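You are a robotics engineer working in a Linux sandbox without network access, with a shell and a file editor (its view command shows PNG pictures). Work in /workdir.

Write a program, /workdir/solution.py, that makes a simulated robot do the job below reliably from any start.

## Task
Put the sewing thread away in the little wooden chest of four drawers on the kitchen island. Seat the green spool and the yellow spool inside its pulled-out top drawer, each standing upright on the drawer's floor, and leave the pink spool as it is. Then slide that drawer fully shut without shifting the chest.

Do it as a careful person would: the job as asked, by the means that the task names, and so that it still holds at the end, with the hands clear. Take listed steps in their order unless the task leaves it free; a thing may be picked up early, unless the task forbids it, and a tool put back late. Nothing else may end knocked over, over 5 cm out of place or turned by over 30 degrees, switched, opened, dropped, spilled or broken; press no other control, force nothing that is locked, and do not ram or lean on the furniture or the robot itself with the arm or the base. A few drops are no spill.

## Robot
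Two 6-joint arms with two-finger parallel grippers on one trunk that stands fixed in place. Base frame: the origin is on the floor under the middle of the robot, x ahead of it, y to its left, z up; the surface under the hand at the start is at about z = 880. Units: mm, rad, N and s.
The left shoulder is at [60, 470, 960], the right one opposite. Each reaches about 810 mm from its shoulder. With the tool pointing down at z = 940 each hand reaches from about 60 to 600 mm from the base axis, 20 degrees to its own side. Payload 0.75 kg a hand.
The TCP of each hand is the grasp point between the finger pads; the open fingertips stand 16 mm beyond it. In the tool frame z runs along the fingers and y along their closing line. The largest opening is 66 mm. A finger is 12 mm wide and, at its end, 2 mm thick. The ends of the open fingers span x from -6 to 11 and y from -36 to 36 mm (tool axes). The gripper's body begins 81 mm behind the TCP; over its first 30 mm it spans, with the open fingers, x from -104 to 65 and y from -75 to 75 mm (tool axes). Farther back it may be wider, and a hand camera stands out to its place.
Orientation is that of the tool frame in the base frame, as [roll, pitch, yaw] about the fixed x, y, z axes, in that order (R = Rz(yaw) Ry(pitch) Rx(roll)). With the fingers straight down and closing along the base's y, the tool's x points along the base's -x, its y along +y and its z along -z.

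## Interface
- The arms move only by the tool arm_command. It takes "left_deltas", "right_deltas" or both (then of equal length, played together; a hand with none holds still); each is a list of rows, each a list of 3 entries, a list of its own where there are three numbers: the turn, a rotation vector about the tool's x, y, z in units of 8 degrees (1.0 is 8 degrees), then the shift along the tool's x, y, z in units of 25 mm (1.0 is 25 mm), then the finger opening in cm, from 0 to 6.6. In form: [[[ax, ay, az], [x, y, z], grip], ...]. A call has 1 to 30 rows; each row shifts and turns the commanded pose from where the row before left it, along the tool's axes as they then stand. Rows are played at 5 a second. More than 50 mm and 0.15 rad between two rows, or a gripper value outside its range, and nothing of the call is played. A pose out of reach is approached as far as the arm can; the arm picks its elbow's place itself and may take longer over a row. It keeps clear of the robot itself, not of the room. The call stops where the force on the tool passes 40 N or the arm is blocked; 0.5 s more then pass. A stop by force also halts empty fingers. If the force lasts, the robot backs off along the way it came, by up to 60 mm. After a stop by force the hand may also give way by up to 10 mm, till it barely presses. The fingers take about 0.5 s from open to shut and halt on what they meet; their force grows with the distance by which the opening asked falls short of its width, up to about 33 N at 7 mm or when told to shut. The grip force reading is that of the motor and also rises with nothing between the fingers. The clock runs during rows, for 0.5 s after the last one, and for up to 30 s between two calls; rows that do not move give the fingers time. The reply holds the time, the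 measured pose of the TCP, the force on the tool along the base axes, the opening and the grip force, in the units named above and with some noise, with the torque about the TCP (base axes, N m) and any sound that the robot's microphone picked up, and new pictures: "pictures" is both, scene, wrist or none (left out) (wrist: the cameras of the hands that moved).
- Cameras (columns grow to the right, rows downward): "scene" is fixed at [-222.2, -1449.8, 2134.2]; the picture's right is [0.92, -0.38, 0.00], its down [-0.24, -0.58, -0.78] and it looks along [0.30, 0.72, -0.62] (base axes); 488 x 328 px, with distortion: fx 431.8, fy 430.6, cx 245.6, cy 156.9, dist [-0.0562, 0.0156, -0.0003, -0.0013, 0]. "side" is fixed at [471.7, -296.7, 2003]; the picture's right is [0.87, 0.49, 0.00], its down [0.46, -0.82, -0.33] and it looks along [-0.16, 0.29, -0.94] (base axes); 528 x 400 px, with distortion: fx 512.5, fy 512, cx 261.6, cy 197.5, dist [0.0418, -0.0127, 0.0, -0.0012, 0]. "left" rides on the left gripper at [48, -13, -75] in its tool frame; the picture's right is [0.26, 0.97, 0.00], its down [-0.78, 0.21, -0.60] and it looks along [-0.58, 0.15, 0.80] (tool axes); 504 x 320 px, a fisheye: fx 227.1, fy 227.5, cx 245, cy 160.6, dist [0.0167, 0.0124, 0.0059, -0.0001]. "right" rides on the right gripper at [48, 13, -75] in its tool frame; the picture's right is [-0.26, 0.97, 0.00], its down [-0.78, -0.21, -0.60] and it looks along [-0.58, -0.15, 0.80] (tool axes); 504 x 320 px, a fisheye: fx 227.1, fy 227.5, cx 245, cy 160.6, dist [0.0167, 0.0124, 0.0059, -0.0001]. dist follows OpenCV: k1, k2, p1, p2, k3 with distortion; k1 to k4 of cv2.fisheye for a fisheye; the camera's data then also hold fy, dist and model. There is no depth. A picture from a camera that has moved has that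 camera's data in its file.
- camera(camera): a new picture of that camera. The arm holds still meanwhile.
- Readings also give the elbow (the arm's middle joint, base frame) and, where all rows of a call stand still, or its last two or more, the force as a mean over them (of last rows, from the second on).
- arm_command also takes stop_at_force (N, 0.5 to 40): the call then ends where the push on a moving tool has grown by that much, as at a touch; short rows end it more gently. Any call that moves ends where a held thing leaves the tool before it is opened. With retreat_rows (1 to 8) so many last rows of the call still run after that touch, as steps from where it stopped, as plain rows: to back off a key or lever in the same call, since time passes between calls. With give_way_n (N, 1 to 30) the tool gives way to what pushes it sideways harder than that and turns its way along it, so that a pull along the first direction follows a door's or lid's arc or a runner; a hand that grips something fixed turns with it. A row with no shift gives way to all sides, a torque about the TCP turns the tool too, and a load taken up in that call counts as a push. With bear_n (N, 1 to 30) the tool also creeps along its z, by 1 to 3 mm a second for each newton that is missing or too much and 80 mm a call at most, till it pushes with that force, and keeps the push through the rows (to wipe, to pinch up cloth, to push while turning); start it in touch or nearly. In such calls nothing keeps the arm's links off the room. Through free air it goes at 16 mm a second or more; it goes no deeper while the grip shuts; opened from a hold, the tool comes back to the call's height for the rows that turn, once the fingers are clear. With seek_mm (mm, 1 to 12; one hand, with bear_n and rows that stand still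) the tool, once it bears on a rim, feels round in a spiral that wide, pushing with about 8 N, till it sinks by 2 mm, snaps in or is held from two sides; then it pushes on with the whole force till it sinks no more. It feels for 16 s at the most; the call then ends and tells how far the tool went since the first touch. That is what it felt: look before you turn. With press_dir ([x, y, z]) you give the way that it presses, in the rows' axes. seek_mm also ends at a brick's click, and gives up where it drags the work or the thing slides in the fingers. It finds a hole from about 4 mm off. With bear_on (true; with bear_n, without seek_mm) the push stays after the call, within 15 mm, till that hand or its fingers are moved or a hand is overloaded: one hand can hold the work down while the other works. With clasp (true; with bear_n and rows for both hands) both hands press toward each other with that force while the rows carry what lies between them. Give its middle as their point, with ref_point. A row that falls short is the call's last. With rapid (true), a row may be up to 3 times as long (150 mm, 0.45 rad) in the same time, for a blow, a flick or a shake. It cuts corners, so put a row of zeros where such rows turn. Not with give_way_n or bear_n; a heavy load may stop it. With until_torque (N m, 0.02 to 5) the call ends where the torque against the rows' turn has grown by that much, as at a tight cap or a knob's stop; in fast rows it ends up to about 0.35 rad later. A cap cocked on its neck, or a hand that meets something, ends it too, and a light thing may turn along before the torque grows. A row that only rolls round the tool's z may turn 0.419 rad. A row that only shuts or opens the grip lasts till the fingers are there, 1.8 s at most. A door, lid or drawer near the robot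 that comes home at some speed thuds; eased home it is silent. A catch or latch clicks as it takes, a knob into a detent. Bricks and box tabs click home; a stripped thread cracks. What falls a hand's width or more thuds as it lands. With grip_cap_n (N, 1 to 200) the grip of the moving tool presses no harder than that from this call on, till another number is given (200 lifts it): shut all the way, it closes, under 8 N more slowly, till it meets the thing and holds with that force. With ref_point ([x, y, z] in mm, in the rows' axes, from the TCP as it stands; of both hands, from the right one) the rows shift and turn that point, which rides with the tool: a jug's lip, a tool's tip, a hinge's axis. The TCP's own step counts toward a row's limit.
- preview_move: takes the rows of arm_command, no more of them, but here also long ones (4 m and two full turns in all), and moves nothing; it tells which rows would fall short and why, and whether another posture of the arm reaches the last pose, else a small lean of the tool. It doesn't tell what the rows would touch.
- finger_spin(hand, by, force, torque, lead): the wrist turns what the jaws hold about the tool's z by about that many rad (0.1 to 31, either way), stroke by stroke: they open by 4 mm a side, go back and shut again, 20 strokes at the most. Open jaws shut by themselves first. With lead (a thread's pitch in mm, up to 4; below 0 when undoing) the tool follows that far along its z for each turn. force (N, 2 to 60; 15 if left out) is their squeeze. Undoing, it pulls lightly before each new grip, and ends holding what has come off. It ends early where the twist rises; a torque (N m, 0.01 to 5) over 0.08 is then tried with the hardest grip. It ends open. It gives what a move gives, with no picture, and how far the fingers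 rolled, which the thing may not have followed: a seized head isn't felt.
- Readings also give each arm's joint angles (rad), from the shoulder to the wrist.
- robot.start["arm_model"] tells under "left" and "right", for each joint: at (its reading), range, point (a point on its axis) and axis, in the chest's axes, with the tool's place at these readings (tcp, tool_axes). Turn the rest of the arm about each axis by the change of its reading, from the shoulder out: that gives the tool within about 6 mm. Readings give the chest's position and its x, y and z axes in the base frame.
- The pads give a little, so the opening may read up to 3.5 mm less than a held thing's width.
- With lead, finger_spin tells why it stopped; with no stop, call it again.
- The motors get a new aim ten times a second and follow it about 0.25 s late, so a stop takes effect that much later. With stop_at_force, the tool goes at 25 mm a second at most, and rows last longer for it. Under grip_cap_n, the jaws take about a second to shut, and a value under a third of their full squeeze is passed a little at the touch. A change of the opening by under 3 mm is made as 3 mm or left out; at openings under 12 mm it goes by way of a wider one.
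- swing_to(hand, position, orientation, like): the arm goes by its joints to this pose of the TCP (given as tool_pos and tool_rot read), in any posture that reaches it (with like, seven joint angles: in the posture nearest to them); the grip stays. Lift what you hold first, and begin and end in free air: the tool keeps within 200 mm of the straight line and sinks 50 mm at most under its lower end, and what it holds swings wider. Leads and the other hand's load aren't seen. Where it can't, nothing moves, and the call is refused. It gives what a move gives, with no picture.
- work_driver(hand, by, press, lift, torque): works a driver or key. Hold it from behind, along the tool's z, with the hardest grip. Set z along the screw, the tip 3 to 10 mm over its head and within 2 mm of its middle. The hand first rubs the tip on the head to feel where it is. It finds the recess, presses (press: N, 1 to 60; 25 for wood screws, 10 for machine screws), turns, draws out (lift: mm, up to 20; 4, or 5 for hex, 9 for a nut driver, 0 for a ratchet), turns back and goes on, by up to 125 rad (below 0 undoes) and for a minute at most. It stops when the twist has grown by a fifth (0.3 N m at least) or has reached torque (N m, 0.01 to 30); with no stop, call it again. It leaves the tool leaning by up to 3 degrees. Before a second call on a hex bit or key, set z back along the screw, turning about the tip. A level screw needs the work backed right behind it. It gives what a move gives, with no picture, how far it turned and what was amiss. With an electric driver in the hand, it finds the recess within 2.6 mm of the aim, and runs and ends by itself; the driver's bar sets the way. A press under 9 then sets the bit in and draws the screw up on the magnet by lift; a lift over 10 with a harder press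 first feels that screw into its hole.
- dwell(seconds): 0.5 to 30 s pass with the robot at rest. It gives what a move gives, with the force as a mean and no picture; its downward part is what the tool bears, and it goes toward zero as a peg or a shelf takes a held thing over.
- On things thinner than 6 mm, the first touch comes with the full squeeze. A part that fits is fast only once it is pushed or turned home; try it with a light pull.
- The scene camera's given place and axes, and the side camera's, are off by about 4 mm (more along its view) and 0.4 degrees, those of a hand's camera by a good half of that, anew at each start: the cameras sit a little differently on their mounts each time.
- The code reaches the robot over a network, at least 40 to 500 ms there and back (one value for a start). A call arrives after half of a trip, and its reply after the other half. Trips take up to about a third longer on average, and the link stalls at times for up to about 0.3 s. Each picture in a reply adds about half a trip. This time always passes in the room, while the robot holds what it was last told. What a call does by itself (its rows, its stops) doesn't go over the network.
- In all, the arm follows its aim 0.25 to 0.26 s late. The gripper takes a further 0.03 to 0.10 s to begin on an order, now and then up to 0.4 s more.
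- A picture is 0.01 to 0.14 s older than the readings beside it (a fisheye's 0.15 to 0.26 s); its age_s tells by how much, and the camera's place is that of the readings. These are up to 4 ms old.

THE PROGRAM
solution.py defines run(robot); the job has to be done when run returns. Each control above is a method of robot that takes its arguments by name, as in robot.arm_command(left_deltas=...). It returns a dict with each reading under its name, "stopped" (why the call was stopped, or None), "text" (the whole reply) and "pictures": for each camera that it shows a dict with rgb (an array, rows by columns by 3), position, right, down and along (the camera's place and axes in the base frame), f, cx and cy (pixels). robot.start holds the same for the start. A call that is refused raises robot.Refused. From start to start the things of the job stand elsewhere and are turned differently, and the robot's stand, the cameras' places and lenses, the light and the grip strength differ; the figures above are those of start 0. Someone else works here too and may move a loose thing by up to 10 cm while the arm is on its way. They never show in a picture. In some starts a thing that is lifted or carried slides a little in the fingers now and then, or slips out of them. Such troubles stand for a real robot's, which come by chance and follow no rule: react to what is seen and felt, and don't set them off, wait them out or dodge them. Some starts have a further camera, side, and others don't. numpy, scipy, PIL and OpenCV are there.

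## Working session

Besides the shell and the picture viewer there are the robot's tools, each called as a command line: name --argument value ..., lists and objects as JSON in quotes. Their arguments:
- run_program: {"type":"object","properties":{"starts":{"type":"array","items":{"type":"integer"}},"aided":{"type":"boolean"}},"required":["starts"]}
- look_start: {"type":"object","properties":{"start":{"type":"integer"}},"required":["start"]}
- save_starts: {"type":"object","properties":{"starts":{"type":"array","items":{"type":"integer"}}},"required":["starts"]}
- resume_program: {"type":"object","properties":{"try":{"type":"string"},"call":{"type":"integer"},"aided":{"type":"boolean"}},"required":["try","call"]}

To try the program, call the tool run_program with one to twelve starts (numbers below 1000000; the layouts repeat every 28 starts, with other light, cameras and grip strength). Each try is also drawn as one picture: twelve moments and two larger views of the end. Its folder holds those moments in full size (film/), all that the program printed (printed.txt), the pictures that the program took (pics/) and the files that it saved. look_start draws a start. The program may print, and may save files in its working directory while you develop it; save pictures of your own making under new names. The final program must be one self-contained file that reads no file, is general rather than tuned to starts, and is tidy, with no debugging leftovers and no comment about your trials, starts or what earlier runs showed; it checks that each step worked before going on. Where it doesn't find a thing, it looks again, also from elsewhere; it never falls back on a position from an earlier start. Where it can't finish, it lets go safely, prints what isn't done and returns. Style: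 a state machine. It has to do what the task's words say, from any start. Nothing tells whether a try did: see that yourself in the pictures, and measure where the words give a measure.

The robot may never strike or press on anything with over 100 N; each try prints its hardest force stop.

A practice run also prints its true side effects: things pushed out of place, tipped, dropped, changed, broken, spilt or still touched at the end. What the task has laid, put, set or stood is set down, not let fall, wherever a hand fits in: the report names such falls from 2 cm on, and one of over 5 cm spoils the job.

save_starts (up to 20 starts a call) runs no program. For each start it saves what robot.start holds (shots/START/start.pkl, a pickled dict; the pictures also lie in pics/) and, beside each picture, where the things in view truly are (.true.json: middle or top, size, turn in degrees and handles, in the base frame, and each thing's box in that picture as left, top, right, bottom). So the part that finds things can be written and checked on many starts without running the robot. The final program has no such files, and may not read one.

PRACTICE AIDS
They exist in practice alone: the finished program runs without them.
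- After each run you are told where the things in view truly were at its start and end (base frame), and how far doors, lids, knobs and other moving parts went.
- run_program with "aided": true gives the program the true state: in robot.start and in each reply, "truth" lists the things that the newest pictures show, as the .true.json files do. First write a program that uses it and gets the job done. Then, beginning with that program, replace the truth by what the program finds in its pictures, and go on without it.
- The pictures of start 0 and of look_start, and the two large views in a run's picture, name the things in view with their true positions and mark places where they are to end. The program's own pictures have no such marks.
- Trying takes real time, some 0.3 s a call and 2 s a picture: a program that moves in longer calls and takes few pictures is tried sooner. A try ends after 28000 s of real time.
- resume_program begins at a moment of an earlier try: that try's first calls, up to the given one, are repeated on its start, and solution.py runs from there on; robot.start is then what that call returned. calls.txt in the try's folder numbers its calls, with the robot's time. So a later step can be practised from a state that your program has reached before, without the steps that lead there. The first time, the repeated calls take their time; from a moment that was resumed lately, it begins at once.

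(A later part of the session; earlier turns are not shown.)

```bash
cd /workdir && ls . src dev v runs && cat src/a_geom.py && cat dev/base.py
```

```text
.:
dev
mont.py
pics
runs
shots
solution.py
src
start0
truth.py
v

dev:
base.py
chestfit.py
ex1.py
ex2.py
ex3.py
t1.py
t10.py
t2.py
t3.py
t4.py
t5.py
t6.py
t7.py
t8.py
t9.py
zoom.py

runs:
003_start1
004_start6
005_start11
005_start12
005_start14
005_start19
005_start25
005_start26

src:
a_geom.py

v:
003_start1.png
005_start11.png
005_start12.png
005_start14.png
005_start19.png
005_start25.png
005_start26.png
a.png
all.pkl
all2.pkl
b.png
c.png
mean_left.png
mean_right.png
import cv2
import numpy as np
from scipy.ndimage import map_coordinates
from scipy.optimize import least_squares
from scipy.spatial.transform import Rotation

# --------------------------------------------------------------------------- geometry


def turn(vector):
    return Rotation.from_rotvec(vector).as_matrix()


def turn_vector(matrix):
    return Rotation.from_matrix(matrix).as_rotvec()


def rot_y(angle):
    c, s = np.cos(angle), np.sin(angle)
    return np.array([[c, 0, s], [0, 1, 0], [-s, 0, c]])


def rot_z(angle):
    c, s = np.cos(angle), np.sin(angle)
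    return np.array([[c, -s, 0], [s, c, 0], [0, 0, 1]])


def pose(rotation, position):
    matrix = np.eye(4)
    matrix[:3, :3], matrix[:3, 3] = rotation, position
    return matrix


def inverse(frame):
    return pose(frame[:3, :3].T, -frame[:3, :3].T @ frame[:3, 3])


def apply(frame, points):
    return np.asarray(points, float) @ frame[:3, :3].T + frame[:3, 3]


def shifted(frame, offset):
    return pose(frame[:3, :3], frame[:3, 3] + offset)


def nudged(frame, step):
    """The frame turned about its own origin by step[:3] and shifted by step[3:6]."""
    return pose(turn(step[:3]) @ frame[:3, :3], frame[:3, 3] + step[3:6])


def difference(frame, reference):
    """The step that nudges the reference onto the frame."""
    return np.r_[turn_vector(frame[:3, :3] @ reference[:3, :3].T), frame[:3, 3] - reference[:3, 3]]


def unit(vectors):
    return vectors / (np.linalg.norm(vectors, axis=-1, keepdims=True) + 1e-12)


def leaning(heading, tilt, roll=0.0):
    """Tool axes with the fingers tilted from straight down toward a heading (degrees)."""
    return rot_z(np.radians(heading)) @ rot_y(np.pi - np.radians(tilt)) @ rot_z(np.radians(roll))
import numpy as np, pickle, cv2, time
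from scipy.spatial.transform import Rotation as Rot
np.set_printoptions(precision=2, suppress=True, linewidth=160)
def rx(a): return Rot.from_rotvec([a,0,0]).as_matrix()
def ry(a): return Rot.from_rotvec([0,a,0]).as_matrix()
def rz(a): return Rot.from_rotvec([0,0,a]).as_matrix()
def pose(R,p):
    T=np.eye(4); T[:3,:3]=R; T[:3,3]=p; return T
def inv(T): return pose(T[:3,:3].T, -T[:3,:3].T@T[:3,3])
def rpy(R): return Rot.from_matrix(R).as_euler('xyz')
def rv(R): return Rot.from_matrix(R).as_rotvec()
def ex(v): return Rot.from_rotvec(v).as_matrix()
def tool(r,h): return pose(Rot.from_euler('xyz',r[h+'_tool_rot']).as_matrix(), r[h+'_tool_pos'])
D=np.radians
def orient(az,tilt,roll=0):
    """tool leaning so that its fingers point toward azimuth az; roll about its own z"""
    return rz(D(az))@ry(np.pi-D(tilt))@rz(D(roll))
SGN={'left':np.array([-1,1,1,1,-1,1,-1]),'right':np.ones(7)}
SH={'left':np.array([60,470,960.]),'right':np.array([60,-470,960.])}
L1,L2,L3,OFF=305.85,300.,200.,np.arctan2(59.55,300)
def fk(h,q):
    q=np.array(q)*SGN[h]
    R=rz(q[0]); e=SH[h]+R@ry(q[1]+OFF)@[0,0,L1]
    R=R@ry(q[1]+q[3]); w=e+R@[0,0,L2]
    R=R@rz(q[4])@ry(q[5])@rz(q[6])
    return pose(R,w+R@[0,0,L3])
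def ik(h,T):
    w=T[:3,3]-L3*T[:3,2]-SH[h]; d=np.linalg.norm(w)
    if d>L1+L2: return None
    q0=np.arctan2(w[1],w[0]); a=np.arctan2(np.hypot(w[0],w[1]),w[2])
    b=np.arccos((L1**2+d*d-L2**2)/(2*L1*d)); c=np.arccos((L2**2+d*d-L1**2)/(2*L2*d))
    q1=a-b-OFF; q3=a+c-q1
    M=(rz(q0)@ry(q1+q3)).T@T[:3,:3]
    q5=np.arccos(M[2,2]); q4=np.arctan2(M[1,2],M[0,2]); q6=np.arctan2(M[2,1],-M[2,0])
    return np.array([q0,q1,0,q3,q4,q5,q6])*SGN[h]
def rows_to(A,B,grip,step=25,ang=0.12,n=None):
    v=rv(A[:3,:3].T@B[:3,:3]); d=B[:3,3]-A[:3,3]
    n=n or max(1,int(np.ceil(max(np.linalg.norm(d)/step,np.linalg.norm(v)/ang))))
    out=[]
    for i in range(n):
        R=A[:3,:3]@ex(v*i/n)
        out.append([list(v/n/D(8)),list(R.T@d/n/25),grip/10])
    return out
class Log:
    def __init__(s,robot): s.robot=robot; s.r=robot.start; s.log=[('start',{},robot.start)]; s.grip={'left':66,'right':66}
    def call(s,name,tag='',**kw):
        r=getattr(s.robot,name)(**kw); s.log.append((tag or name,kw,r))
        if 'left_tool_pos' in r: s.r=r
        if r.get('stopped'): print('STOP',name,r['stopped'])
        return r
    def move(s,h,B,grip=None,step=25,tag='',pictures='none',hold=0,**kw):
        if grip is not None: s.grip[h]=grip
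        rows=rows_to(tool(s.r,h),B,s.grip[h],step)+[[[0,0,0],[0,0,0],s.grip[h]/10]]*hold
        while rows:
            r=s.call('arm_command',tag,**{h+'_deltas':rows[:30]},pictures=pictures if len(rows)<=30 else 'none',**kw); rows=rows[30:]
            if r['stopped']: break
        return r
    def err(s,h,B):
        A=tool(s.r,h); return np.r_[A[:3,3]-B[:3,3],np.degrees(rv(A[:3,:3]@B[:3,:3].T))]
    def save(s,name='log.pkl'): pickle.dump(s.log,open(name,'wb'))
def campose(p): return pose(np.c_[p['right'],p['down'],p['along']],p['position'])
def proj(p,X,T=None):
    T=campose(p) if T is None else T
    c=(np.asarray(X,float)-T[:3,3])@T[:3,:3]
    r=np.hypot(c[...,0],c[...,1])+1e-9; k=p['dist']
    if p['model']=='fisheye':
        t=np.arctan2(r,c[...,2]); s=t*(1+k[0]*t**2+k[1]*t**4+k[2]*t**6+k[3]*t**8)/r
        x,y=c[...,0]*s,c[...,1]*s
    else:
        a,b=c[...,0]/c[...,2],c[...,1]/c[...,2]; q=a*a+b*b; s=1+k[0]*q+k[1]*q*q+k[4]*q**3
        x=a*s+2*k[2]*a*b+k[3]*(q+2*a*a); y=b*s+k[2]*(q+2*b*b)+2*k[3]*a*b
    return np.stack([p['f']*x+p['cx'],p['fy']*y+p['cy']],-1)
```

```bash
cd /workdir && cat dev/chestfit.py && cat dev/t7.py && cat dev/t6.py && cat dev/ex3.py && cat truth.py mont.py
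```

```text
import sys; sys.path[:0]=['/workdir','/workdir/dev','/workdir/src']
from a_geom import *
import pickle, json
np.set_printoptions(precision=2, suppress=True, linewidth=170)
PAR=dict(tf=7.,wf=48.7,z0=74.2,z1=136.5,lw=28.,l0=115.6,l1=127.9,wi=39.,wo=42.,zb=76.,zt=128.,tb=6.,dz=65.,ts=6.,W=106.,H=146.,Dp=160.)
UNK=-1.
def chest_boxes(slide,P=PAR):
    g=type('P',(),P); B=[]
    def box(name,x,y,z,shade,moves=False,edges=True):
        d=-slide if moves else 0
        B.append((name,[x[0]+d,y[0],z[0]],[x[1]+d,y[1],z[1]],shade,moves,edges))
    # shade: front(-x), side(y), top(+z)
    box('top',(0,g.Dp),(-g.W,g.W),(g.H-g.tb,g.H),(.25,.33,.62))
    box('side',(0,g.Dp),(g.W-g.ts,g.W),(0,g.H-g.tb),(.25,.33,.33))
    box('side',(0,g.Dp),(-g.W,-g.W+g.ts),(0,g.H-g.tb),(.25,.33,.33))
    box('core',(1,g.Dp),(-g.W+g.ts,g.W-g.ts),(0,g.z0),(.15,.15,.15),edges=False)
    box('core',(1,g.Dp),(-g.W+g.ts,3),(g.z0,g.H-g.tb),(.15,.15,.15),edges=False)
    for y,dz,mv in ((50,0,True),(-50,0,False),(50,-g.dz,False),(-50,-g.dz,False)):
        box('front'+'M'*mv,(-g.tf,0),(y-g.wf,y+g.wf),(g.z0+dz,g.z1+dz),(.30,.35,.52),mv)
        box('label',(-g.tf-.2,-g.tf),(y-g.lw,y+g.lw),(g.l0+dz,g.l1+dz),(.62,.62,.62),mv)
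        box('knob',(-30,-18),(y-10,y+10),(88+dz,108+dz),(UNK,)*3,mv,False)
        box('knob',(-18,-g.tf),(y-5,y+5),(93+dz,103+dz),(UNK,)*3,mv,False)
    for s in (-1,1):
        box('wall',(0,145),sorted((50+s*g.wi,50+s*g.wo)),(g.zb,g.zt),(.5,.55,.8),True)
    box('floor',(0,145),(50-g.wi,50+g.wi),(g.zb,79),(.5,.5,.7),True,False)
    box('back',(142,145),(50-g.wi,50+g.wi),(79,g.zt),(.2,.2,.2),True,False)
    box('pink',(98,128),(43,73),(79,123),(UNK,)*3,True,False)
    return B
def edge_samples(B,counts=None):
    P,Tn,Mv,Bi,cn=[],[],[],[],[]; k=0
    for bi,(name,lo,hi,sh,mv,ed) in enumerate(B):
        if not ed: continue
        for a in range(3):
            b,c=(a+1)%3,(a+2)%3
            for vb in (lo[b],hi[b]):
                for vc in (lo[c],hi[c]):
                    n=counts[k] if counts else int((hi[a]-lo[a])/4); k+=1
                    if name=='label' and not counts and ((b==0 and vb==hi[0]) or (c==0 and vc==hi[0])): n=0
                    cn.append(n)
                    if n==0: continue
                    p=np.zeros((n,3)); p[:,a]=lo[a]+(np.arange(n)+.5)/n*(hi[a]-lo[a]); p[:,b]=vb; p[:,c]=vc
                    P.append(p); Tn+=[np.eye(3)[a]]*n; Mv+=[mv]*n; Bi+=[k]*n
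    return np.concatenate(P),np.array(Tn),np.array(Mv),np.array(Bi),cn
def cast(B,o,d):
    lo=np.array([b[1] for b in B]); hi=np.array([b[2] for b in B]); sh=np.array([b[3] for b in B])
    iv=1/np.where(np.abs(d)<1e-9,1e-9,d)[:,None,:]
    a,b=(lo-o)*iv,(hi-o)*iv
    near=np.minimum(a,b); t0=near.max(2); t1=np.maximum(a,b).min(2)
    t=np.where((t0<t1)&(t0>0),t0,np.inf); i=t.argmin(1); r=np.arange(len(d)); ax=near[r,i].argmax(1); t=t[r,i]
    hit=np.isfinite(t)
    return t,np.where(hit,sh[i,ax],.66),np.where(hit,i*3+ax,-1)
def project(p,c):
    r=np.hypot(c[...,0],c[...,1])+1e-9; k=p['dist']; t=np.arctan2(r,c[...,2]); q=t*t
    s=t*(1+q*(k[0]+q*(k[1]+q*(k[2]+q*k[3]))))/r
    return np.stack([p['f']*c[...,0]*s+p['cx'],p['fy']*c[...,1]*s+p['cy']],-1)
def campose(p): return pose(np.c_[p['right'],p['down'],p['along']],p['position'])
def tool(r,h): return pose(Rotation.from_euler('xyz',r[h+'_tool_rot']).as_matrix(), r[h+'_tool_pos'])
FING=np.array([[0,0,15.5],[9,0,15.5],[9,2,15.5],[-19,4,-53],[-19,26,-53],[27,4,-40],[22,24,-30],[34,4,-50],[34,28,-50],[30,5,-80],[30,30,-80],[-15,5,-80],[-15,30,-80]],float)
def free_mask(p,mount,opening,grow=5):
    h,w=p['rgb'].shape[:2]; m=np.zeros((h,w),np.uint8)
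    cv2.circle(m,(int(p['cx']),int(p['cy'])),int(p['f']*1.12),1,-1)
    for s in (-1,1):
        F=(FING+[0,opening/2,0])*[1,s,1]
        for idx in ([0,1,2,3,4,5,6],[3,4,5,6,7,8,9,10,11,12]):
            G=F[idx]; t=np.linspace(0,1,6)[:,None,None,None]
            G=(G[None,:,None]*t+G[None,None]*(1-t)).reshape(-1,3)
            hull=cv2.convexHull(np.round(project(p,apply(inverse(mount),G))).astype(np.int32))
            cv2.fillConvexPoly(m,hull,0)
    return cv2.erode(m,np.ones((2*grow+1,)*2,np.uint8),borderValue=0,borderType=cv2.BORDER_CONSTANT)>0
class View:
    def __init__(s,p,r,h):
        s.p=p; s.h=h; s.q=np.array(r[h+'_joint angles']); s.tool=tool(r,h); s.read=campose(p); s.mount=inverse(s.tool)@s.read; s.r=r
        s.free=free_mask(p,s.mount,r[h+'_opening'])
        rgb=p['rgb'].astype(np.float32)
        s.lum=np.log(cv2.GaussianBlur(rgb@np.float32([.25,.35,.4]),(0,0),.6)+20)
    def at(s,img,uv): return map_coordinates(img,[uv[...,1],uv[...,0]],order=1,mode='nearest')
    def isfree(s,uv):
        h,w=s.free.shape; i=np.round(uv).astype(int)
        return s.free[i[...,1].clip(0,h-1),i[...,0].clip(0,w-1)]
def visible(B,E,T):
    P,Tn,Mv,Bi,_=E; o=T[:3,3]; d=P-o; dist=np.linalg.norm(d,axis=1); d=d/dist[:,None]
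    n=unit(np.cross(d,Tn))
    ta,sa,ia=cast(B,o,unit(d+n*.003)); tb,sb,ib=cast(B,o,unit(d-n*.003))
    ok=(np.minimum(ta,tb)>dist-5)&(np.minimum(abs(ta-dist),abs(tb-dist))<5)&(sa>0)&(sb>0)&(ia!=ib)&(np.abs((d*Tn).sum(1))<.97)
    return ok,n,np.log(np.abs(sa/sb)),ia,ib
def normals(v,T,P,Tn,n):
    I=inverse(T); uv=project(v.p,apply(I,P)); t=unit(project(v.p,apply(I,P+Tn*.5))-uv)
    m=np.stack([-t[:,1],t[:,0]],1); m*=np.sign((m*(project(v.p,apply(I,P+n*.5))-uv)).sum(1))[:,None]
    return uv,m,t
def match(v,uv,m,t,sign,R):
    o=np.arange(-R-1,R+1.01,.5)
    pr=sum(v.at(v.lum,uv[:,None]+m[:,None]*o[None,:,None]+t[:,None]*k) for k in (-1,0,1))/3
    g=(pr[:,2:]-pr[:,:-2])*sign[:,None]; o=o[1:-1]
    pk=(g[:,1:-1]>=g[:,2:])&(g[:,1:-1]>g[:,:-2])&(g[:,1:-1]>.025)
    sc=np.where(pk,np.minimum(g[:,1:-1],.15)*np.exp(-.5*(o[1:-1]/(.7*R))**2),0)
    i=sc.argmax(1)+1; r=np.arange(len(uv))
    a,b,c=g[r,i-1],g[r,i],g[r,i+1]
    return o[i]+.25*np.clip((a-c)/np.minimum(a-2*b+c,-1e-6),-1,1),np.where(sc.max(1)>0,b,0)
def refine(v,T,slide=112.,radii=(8,6,4,3,2,2),P=PAR,prior=None,sig=(.05,15)):
    B=chest_boxes(slide,P); E=edge_samples(B); prior=T if prior is None else prior
    for it,R in enumerate(radii):
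        if it%2==0: ok,n,con,ia,ib=visible(B,E,T); ok&=np.abs(con)>.2
        X=E[0][ok]; uv,m,t=normals(v,T,X,E[1][ok],n[ok]); k=v.isfree(uv)
        if k.sum()<15: return T,0,0,None
        X,uv,m,t=X[k],uv[k],m[k],t[k]
        off,g=match(v,uv,m,t,np.sign(con[ok][k]),R)
        J=np.stack([((project(v.p,apply(inverse(nudged(T,e)),X))-uv)*m).sum(1)/e.sum() for e in np.diag([1e-4]*3+[1e-2]*3)],1)
        Wp=np.diag([1/sig[0]**2]*3+[1/sig[1]**2]*3); d=np.zeros(6); d0=difference(prior,T)
        for _ in range(6):
            e=off-J@d; w=np.minimum(g/.1,1)/(1+(e/(.3*R))**2)**2
            H=J.T@(J*w[:,None])+Wp; d=np.linalg.solve(H,J.T@(w*off)+Wp@d0)
        T=nudged(T,d)
    e=off-J@d; good=(np.abs(e)<.8)&(g>.04)
    return T,good.sum(),len(good),dict(uv=uv,m=m,off=off,g=g,good=good,idx=np.nonzero(ok)[0][k],H=H,ia=ia[ok][k],ib=ib[ok][k],sign=np.sign(con[ok][k]),e=e)
def draw(v,info,s=2):
    im=cv2.resize(v.p['rgb'][...,::-1],None,fx=s,fy=s,interpolation=cv2.INTER_CUBIC)
    fr=cv2.resize(v.free.astype(np.uint8),None,fx=s,fy=s); im[cv2.morphologyEx(fr,cv2.MORPH_GRADIENT,np.ones((2,2),np.uint8))>0]=(255,0,255)
    if info:
        for u,g in zip(info['uv'],info['good']): cv2.circle(im,tuple(np.round((u+.5)*s-.5).astype(int)),1,(0,255,0) if g else (0,0,255),-1)
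    return im
def views(run):
    log=pickle.load(open(f'/workdir/runs/{run}/log.pkl','rb')); V=[]
    c=[t for t in log[0][2]['truth'] if 'chest' in t['name']][0]['centre']; O=pose(np.eye(3),[c[0]-80,c[1],880])
    for tag,kw,r in log:
        if 'left_tool_pos' in r: last=r
        if tag=='camera':
            v=View(r['pictures'][kw['camera']],last,kw['camera']); v.O=O; v.truth=r['truth']; v.run=run; V.append(v)
    return V
def search(v,T,K=12,slide=112.):
    B=chest_boxes(slide); E=edge_samples(B)
    ok,n,con,ia,ib=visible(B,E,T); ok&=np.abs(con)>.3
    X=E[0][ok]; uv,m,t=normals(v,T,X,E[1][ok],n[ok]); m*=np.sign(con[ok])[:,None]
    gx,gy=[cv2.Sobel(cv2.GaussianBlur(v.lum,(0,0),.8),cv2.CV_32F,*a)/8 for a in ((1,0),(0,1))]
    maps=np.stack([cv2.GaussianBlur(cv2.dilate(np.clip((gx*np.cos(a)+gy*np.sin(a)-1.5*np.abs(gy*np.cos(a)-gx*np.sin(a)))/.06,0,1).astype(np.float32),np.ones((5,5),np.uint8)),(0,0),1.5) for a in np.arange(16)*np.pi/8])
    maps=(maps-.4)*v.free
    ch=np.round(np.arctan2(m[:,1],m[:,0])/(np.pi/8)).astype(int)%16
    rng=np.random.default_rng(0); sel=rng.permutation(len(X))[:250]
    S=rng.normal(size=(8000,6))*[.045,.055,.025,6,6,5]
    Rm=Rotation.from_rotvec(S[:,:3]).as_matrix()@T[:3,:3]
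    c=(X[sel][None]-(T[:3,3]+S[:,3:])[:,None])@Rm
    u=np.round(project(v.p,c)).astype(int)
    sc=maps[ch[sel][None],u[...,1].clip(0,319),u[...,0].clip(0,503)].sum(1)
    best=None
    for i in np.argsort(-sc)[:K]:
        r=refine(v,nudged(T,S[i]),slide,(6,4,3,2),prior=T)
        if best is None or r[1]-.3*r[2]>best[1]-.3*best[2]: best=r
    return refine(v,best[0],slide,(3,2,2),prior=T)
from chestfit import *
from truth import load
from mont import mont
V=[]
for n in range(40):
    s,_=load(n)
    for h in ('left','right'):
        v=View(s['pictures'][h],s,h); v.o=s[h+'_opening']; v.key=(n,h); V.append(v)
log=pickle.load(open('/workdir/runs/004_start6/log.pkl','rb'))
for tag,kw,r in log:
    if 'left_tool_pos' in r: last=r
    if tag=='camera' and kw['camera']=='left' and last['left_opening']>20:
        v=View(r['pictures']['left'],last,'left'); v.o=last['left_opening']; v.key=(6,'left'); V.append(v)
import base
NOM={h:np.mean([v.mount for v in V if v.h==h],0) for h in('left','right')}
for h in NOM: NOM[h][:3,:3]=Rotation.from_matrix(NOM[h][:3,:3]).as_matrix()
seg=np.array([[[9.5,3,13],[19,19,-20]],[[-1,0,13],[-13,3,-35]],[[2,0,15.5],[7,0,15.5]]],float)
out=np.array([[1,0,.5],[-1,0,0],[0,0,1]],float)
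cnt=[14,16,4]
def pts(seg,o):
    X,Tn,N=[],[],[]
    for s in(-1,1):
        for (a,b),d,n in zip(seg,out,cnt):
            X.append((np.linspace(a,b,n)+[0,o/2,0])*[1,s,1]); Tn+=[unit(b-a)*[1,s,1]]*n; N+=[d]*n
    return np.concatenate(X),np.array(Tn),np.array(N)
M={v.key:np.zeros(6) for v in V}
for it,R in enumerate((14,10,6,4,3,2,2)):
    A=np.eye(18)*.3; b=np.zeros(18); tot=[]
    for key in M:
        for rep in range(2):
            Js,Ks,os,ws=[],[],[],[]
            for v in V:
                if v.key!=key: continue
                T=nudged(NOM[v.h],M[key]); X,Tn,N=pts(seg,v.o); uv,m,t=normals(v,T,X,Tn,N); v.uv=uv
                off,g=match(v,uv,m,t,np.ones(len(X)),R)
                Js.append(np.stack([((project(v.p,apply(inverse(nudged(T,e)),X))-uv)*m).sum(1)/e.sum() for e in np.diag([1e-4]*3+[1e-2]*3)],1))
                Ks.append(np.stack([((project(v.p,apply(inverse(T),pts(seg+.01*e.reshape(3,2,3),v.o)[0]))-uv)*m).sum(1)/.01 for e in np.eye(18)],1))
                os.append(off); ws.append(np.minimum(g/.3,1))
            J,K,off,w0=map(np.concatenate,(Js,Ks,os,ws))
            Wp=np.diag([1/.003**2]*3+[1/1.5**2]*3); d=np.zeros(6)
            for _ in range(5):
                w=w0/(1+((off-J@d)/(.5*R))**2)**2; H=J.T@(J*w[:,None])+Wp; gr=J.T@(w*off)-Wp@M[key]; d=np.linalg.solve(H,gr)
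            M[key]=M[key]+d
        C=K.T@(J*w[:,None]); A+=K.T@(K*w[:,None])-C@np.linalg.solve(H,C.T); b+=K.T@(w*off)-C@np.linalg.solve(H,gr); tot.append((off-J@d)[w0>.2])
    seg=seg+np.linalg.solve(A,b).reshape(3,2,3); tot=np.concatenate(tot)
    print(R,len(tot),np.median(abs(tot)).round(2),(abs(tot)<1).mean().round(2))
print(seg.round(2).tolist())
for h in NOM:
    a=np.array([M[k] for k in M if k[1]==h]); print(h,a.mean(0)*[57,57,57,1,1,1],a.std(0)*[57,57,57,1,1,1],abs(a).max(0))
for n in (11,12,14,19,25,26,1): print(n,[(NOM[h][:3,:3].T@M[n,h][3:]).round(1) for h in NOM])
ims=[]
for v in V[:2]+V[-2:]:
    ims.append(draw(v,dict(uv=v.uv,good=[1]*len(v.uv)),1))
mont(ims,'/workdir/v/a.png',4)
from chestfit import *
import base
P,ALL=pickle.load(open('/workdir/v/all2.pkl','rb'))
IDX=[0,1,3,4,5,6]
def cam(v,dq,dm):
    q=v.q.copy(); q[IDX]+=dq*base.SGN[v.h][IDX]
    return base.fk(v.h,q)@v.mount@pose(turn(dm[:3]),dm[3:])
for run in ['005_start11','005_start12','005_start14','005_start19','005_start25','005_start26','003_start1']:
  for h in('left','right'):
    V=[v for v in ALL if v.run==run and v.h==h and v.n>.55*v.N]
    def res(x,per=None):
        o=[]
        for v in V:
            d=difference(v.O@v.T,cam(v,x[:6],x[6:])); o.append(d*[300,300,300,1,1,1])
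        return np.r_[np.ravel(o),x[:6]/.05,x[6:9]/.004,x[9:]/1.5]
    s=least_squares(res,np.zeros(12),loss='soft_l1',f_scale=3); r=s.fun[:-12].reshape(-1,6)/[300,300,300,1,1,1]
    print(run,h,len(V),'off',np.degrees(s.x[:6]).round(1),'mount',s.x[9:].round(1),'rms deg',np.degrees(r[:,:3]).std(0),'mm',r[:,3:].std(0))
    if run in ('005_start11',):
        for v in V:
            u=least_squares(lambda d:difference(v.O@v.T,cam(v,d,s.x[6:]))*[300,300,300,1,1,1],s.x[:6])
            print('     q',(v.q*base.SGN[h])[IDX],'dq',np.degrees(u.x-s.x[:6]).round(1),'F',v.r[h+'_ft_force'],v.r[h+'_ft_torque'])
def run(robot):
    L=Log(robot)
    things=robot.start['truth']
    c=np.array([t for t in things if 'chest' in t['name']][0]['centre'])
    o=np.array([c[0]-80,c[1],880])
    rng=np.random.default_rng(int(abs(robot.start['left_tool_pos'][1])*10))
    def go(h,B,grip=66,pic=True,twice=True):
        if ik(h,B) is None: print('no ik',h,B[:3,3]); return
        L.move(h,B,grip,hold=1)
        if twice: L.move(h,B,hold=1)
        if pic: L.call('camera',camera=h)
    try:
        go('right',pose(orient(30,10),[280,-330,1130]),pic=False,twice=False)
        go('left',pose(orient(-30,5),[300,130,1150]))
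        views=[((-130,60,220),-20,10,0),((-130,80,200),-45,20,-30),((-90,70,190),-55,20,-45),((-90,60,180),-55,20,-20),((-80,70,180),-50,20,0),((-130,70,170),-10,20,0),((-100,90,200),-50,15,-50),
               ((-60,200,160),-80,20,0),((-60,170,60),-85,35,0),((-100,230,70),-60,10,0),((40,230,70),-100,30,0),((-130,200,200),-30,5,0),((-130,60,220),-20,10,0)]
        for p,az,tilt,roll in views: go('left',pose(orient(az,tilt,roll),o+p),twice=rng.random()<.5)
        go('left',pose(orient(-30,10),[280,330,1130]),pic=False,twice=False)
        go('right',pose(orient(30,5),[300,-130,1150]))
        views=[((-140,-150,200),40,10,0),((-150,-60,190),30,20,0),((-110,-20,200),55,30,30),((-90,30,190),55,40,30),((-100,-120,160),55,15,0),((-100,-130,60),55,25,0),((-60,-220,70),60,10,0),((40,-230,70),90,30,0),((-140,-150,200),40,10,0)]
        for p,az,tilt,roll in views: go('right',pose(orient(az,tilt,roll),o+p),twice=rng.random()<.5)
    finally:
        L.save()
import json, pickle, numpy as np, glob
def load(n):
    s=pickle.load(open(f'/workdir/shots/{n}/start.pkl','rb'))
    f=sorted(glob.glob(f'/workdir/shots/{n}/pics/*.true.json'))
    things={}
    allt=[]
    for p in f:
        for t in json.load(open(p))['things']:
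            t=dict(t); t.pop('box',None)
            if t not in allt: allt.append(t)
    return s, allt
import sys, cv2, numpy as np
def mont(files, out, cols=2, scale=1.0, labels=None):
    ims=[cv2.imread(f) if isinstance(f,str) else f for f in files]
    ims=[cv2.resize(i,None,fx=scale,fy=scale,interpolation=cv2.INTER_CUBIC) for i in ims]
    h=max(i.shape[0] for i in ims); w=max(i.shape[1] for i in ims)
    rows=(len(ims)+cols-1)//cols
    M=np.zeros((rows*h,cols*w,3),np.uint8)
    for k,i in enumerate(ims):
        r,c=divmod(k,cols)
        M[r*h:r*h+i.shape[0],c*w:c*w+i.shape[1]]=i
        if labels: cv2.putText(M,str(labels[k]),(c*w+4,r*h+14),cv2.FONT_HERSHEY_SIMPLEX,0.5,(0,255,255),1,cv2.LINE_AA)
    cv2.imwrite(out,M)
if __name__=='__main__':
    out=sys.argv[1]; cols=int(sys.argv[2]); sc=float(sys.argv[3]); f=sys.argv[4:]
    mont(f,out,cols,sc,[x.split('/')[-1] for x in f])
```

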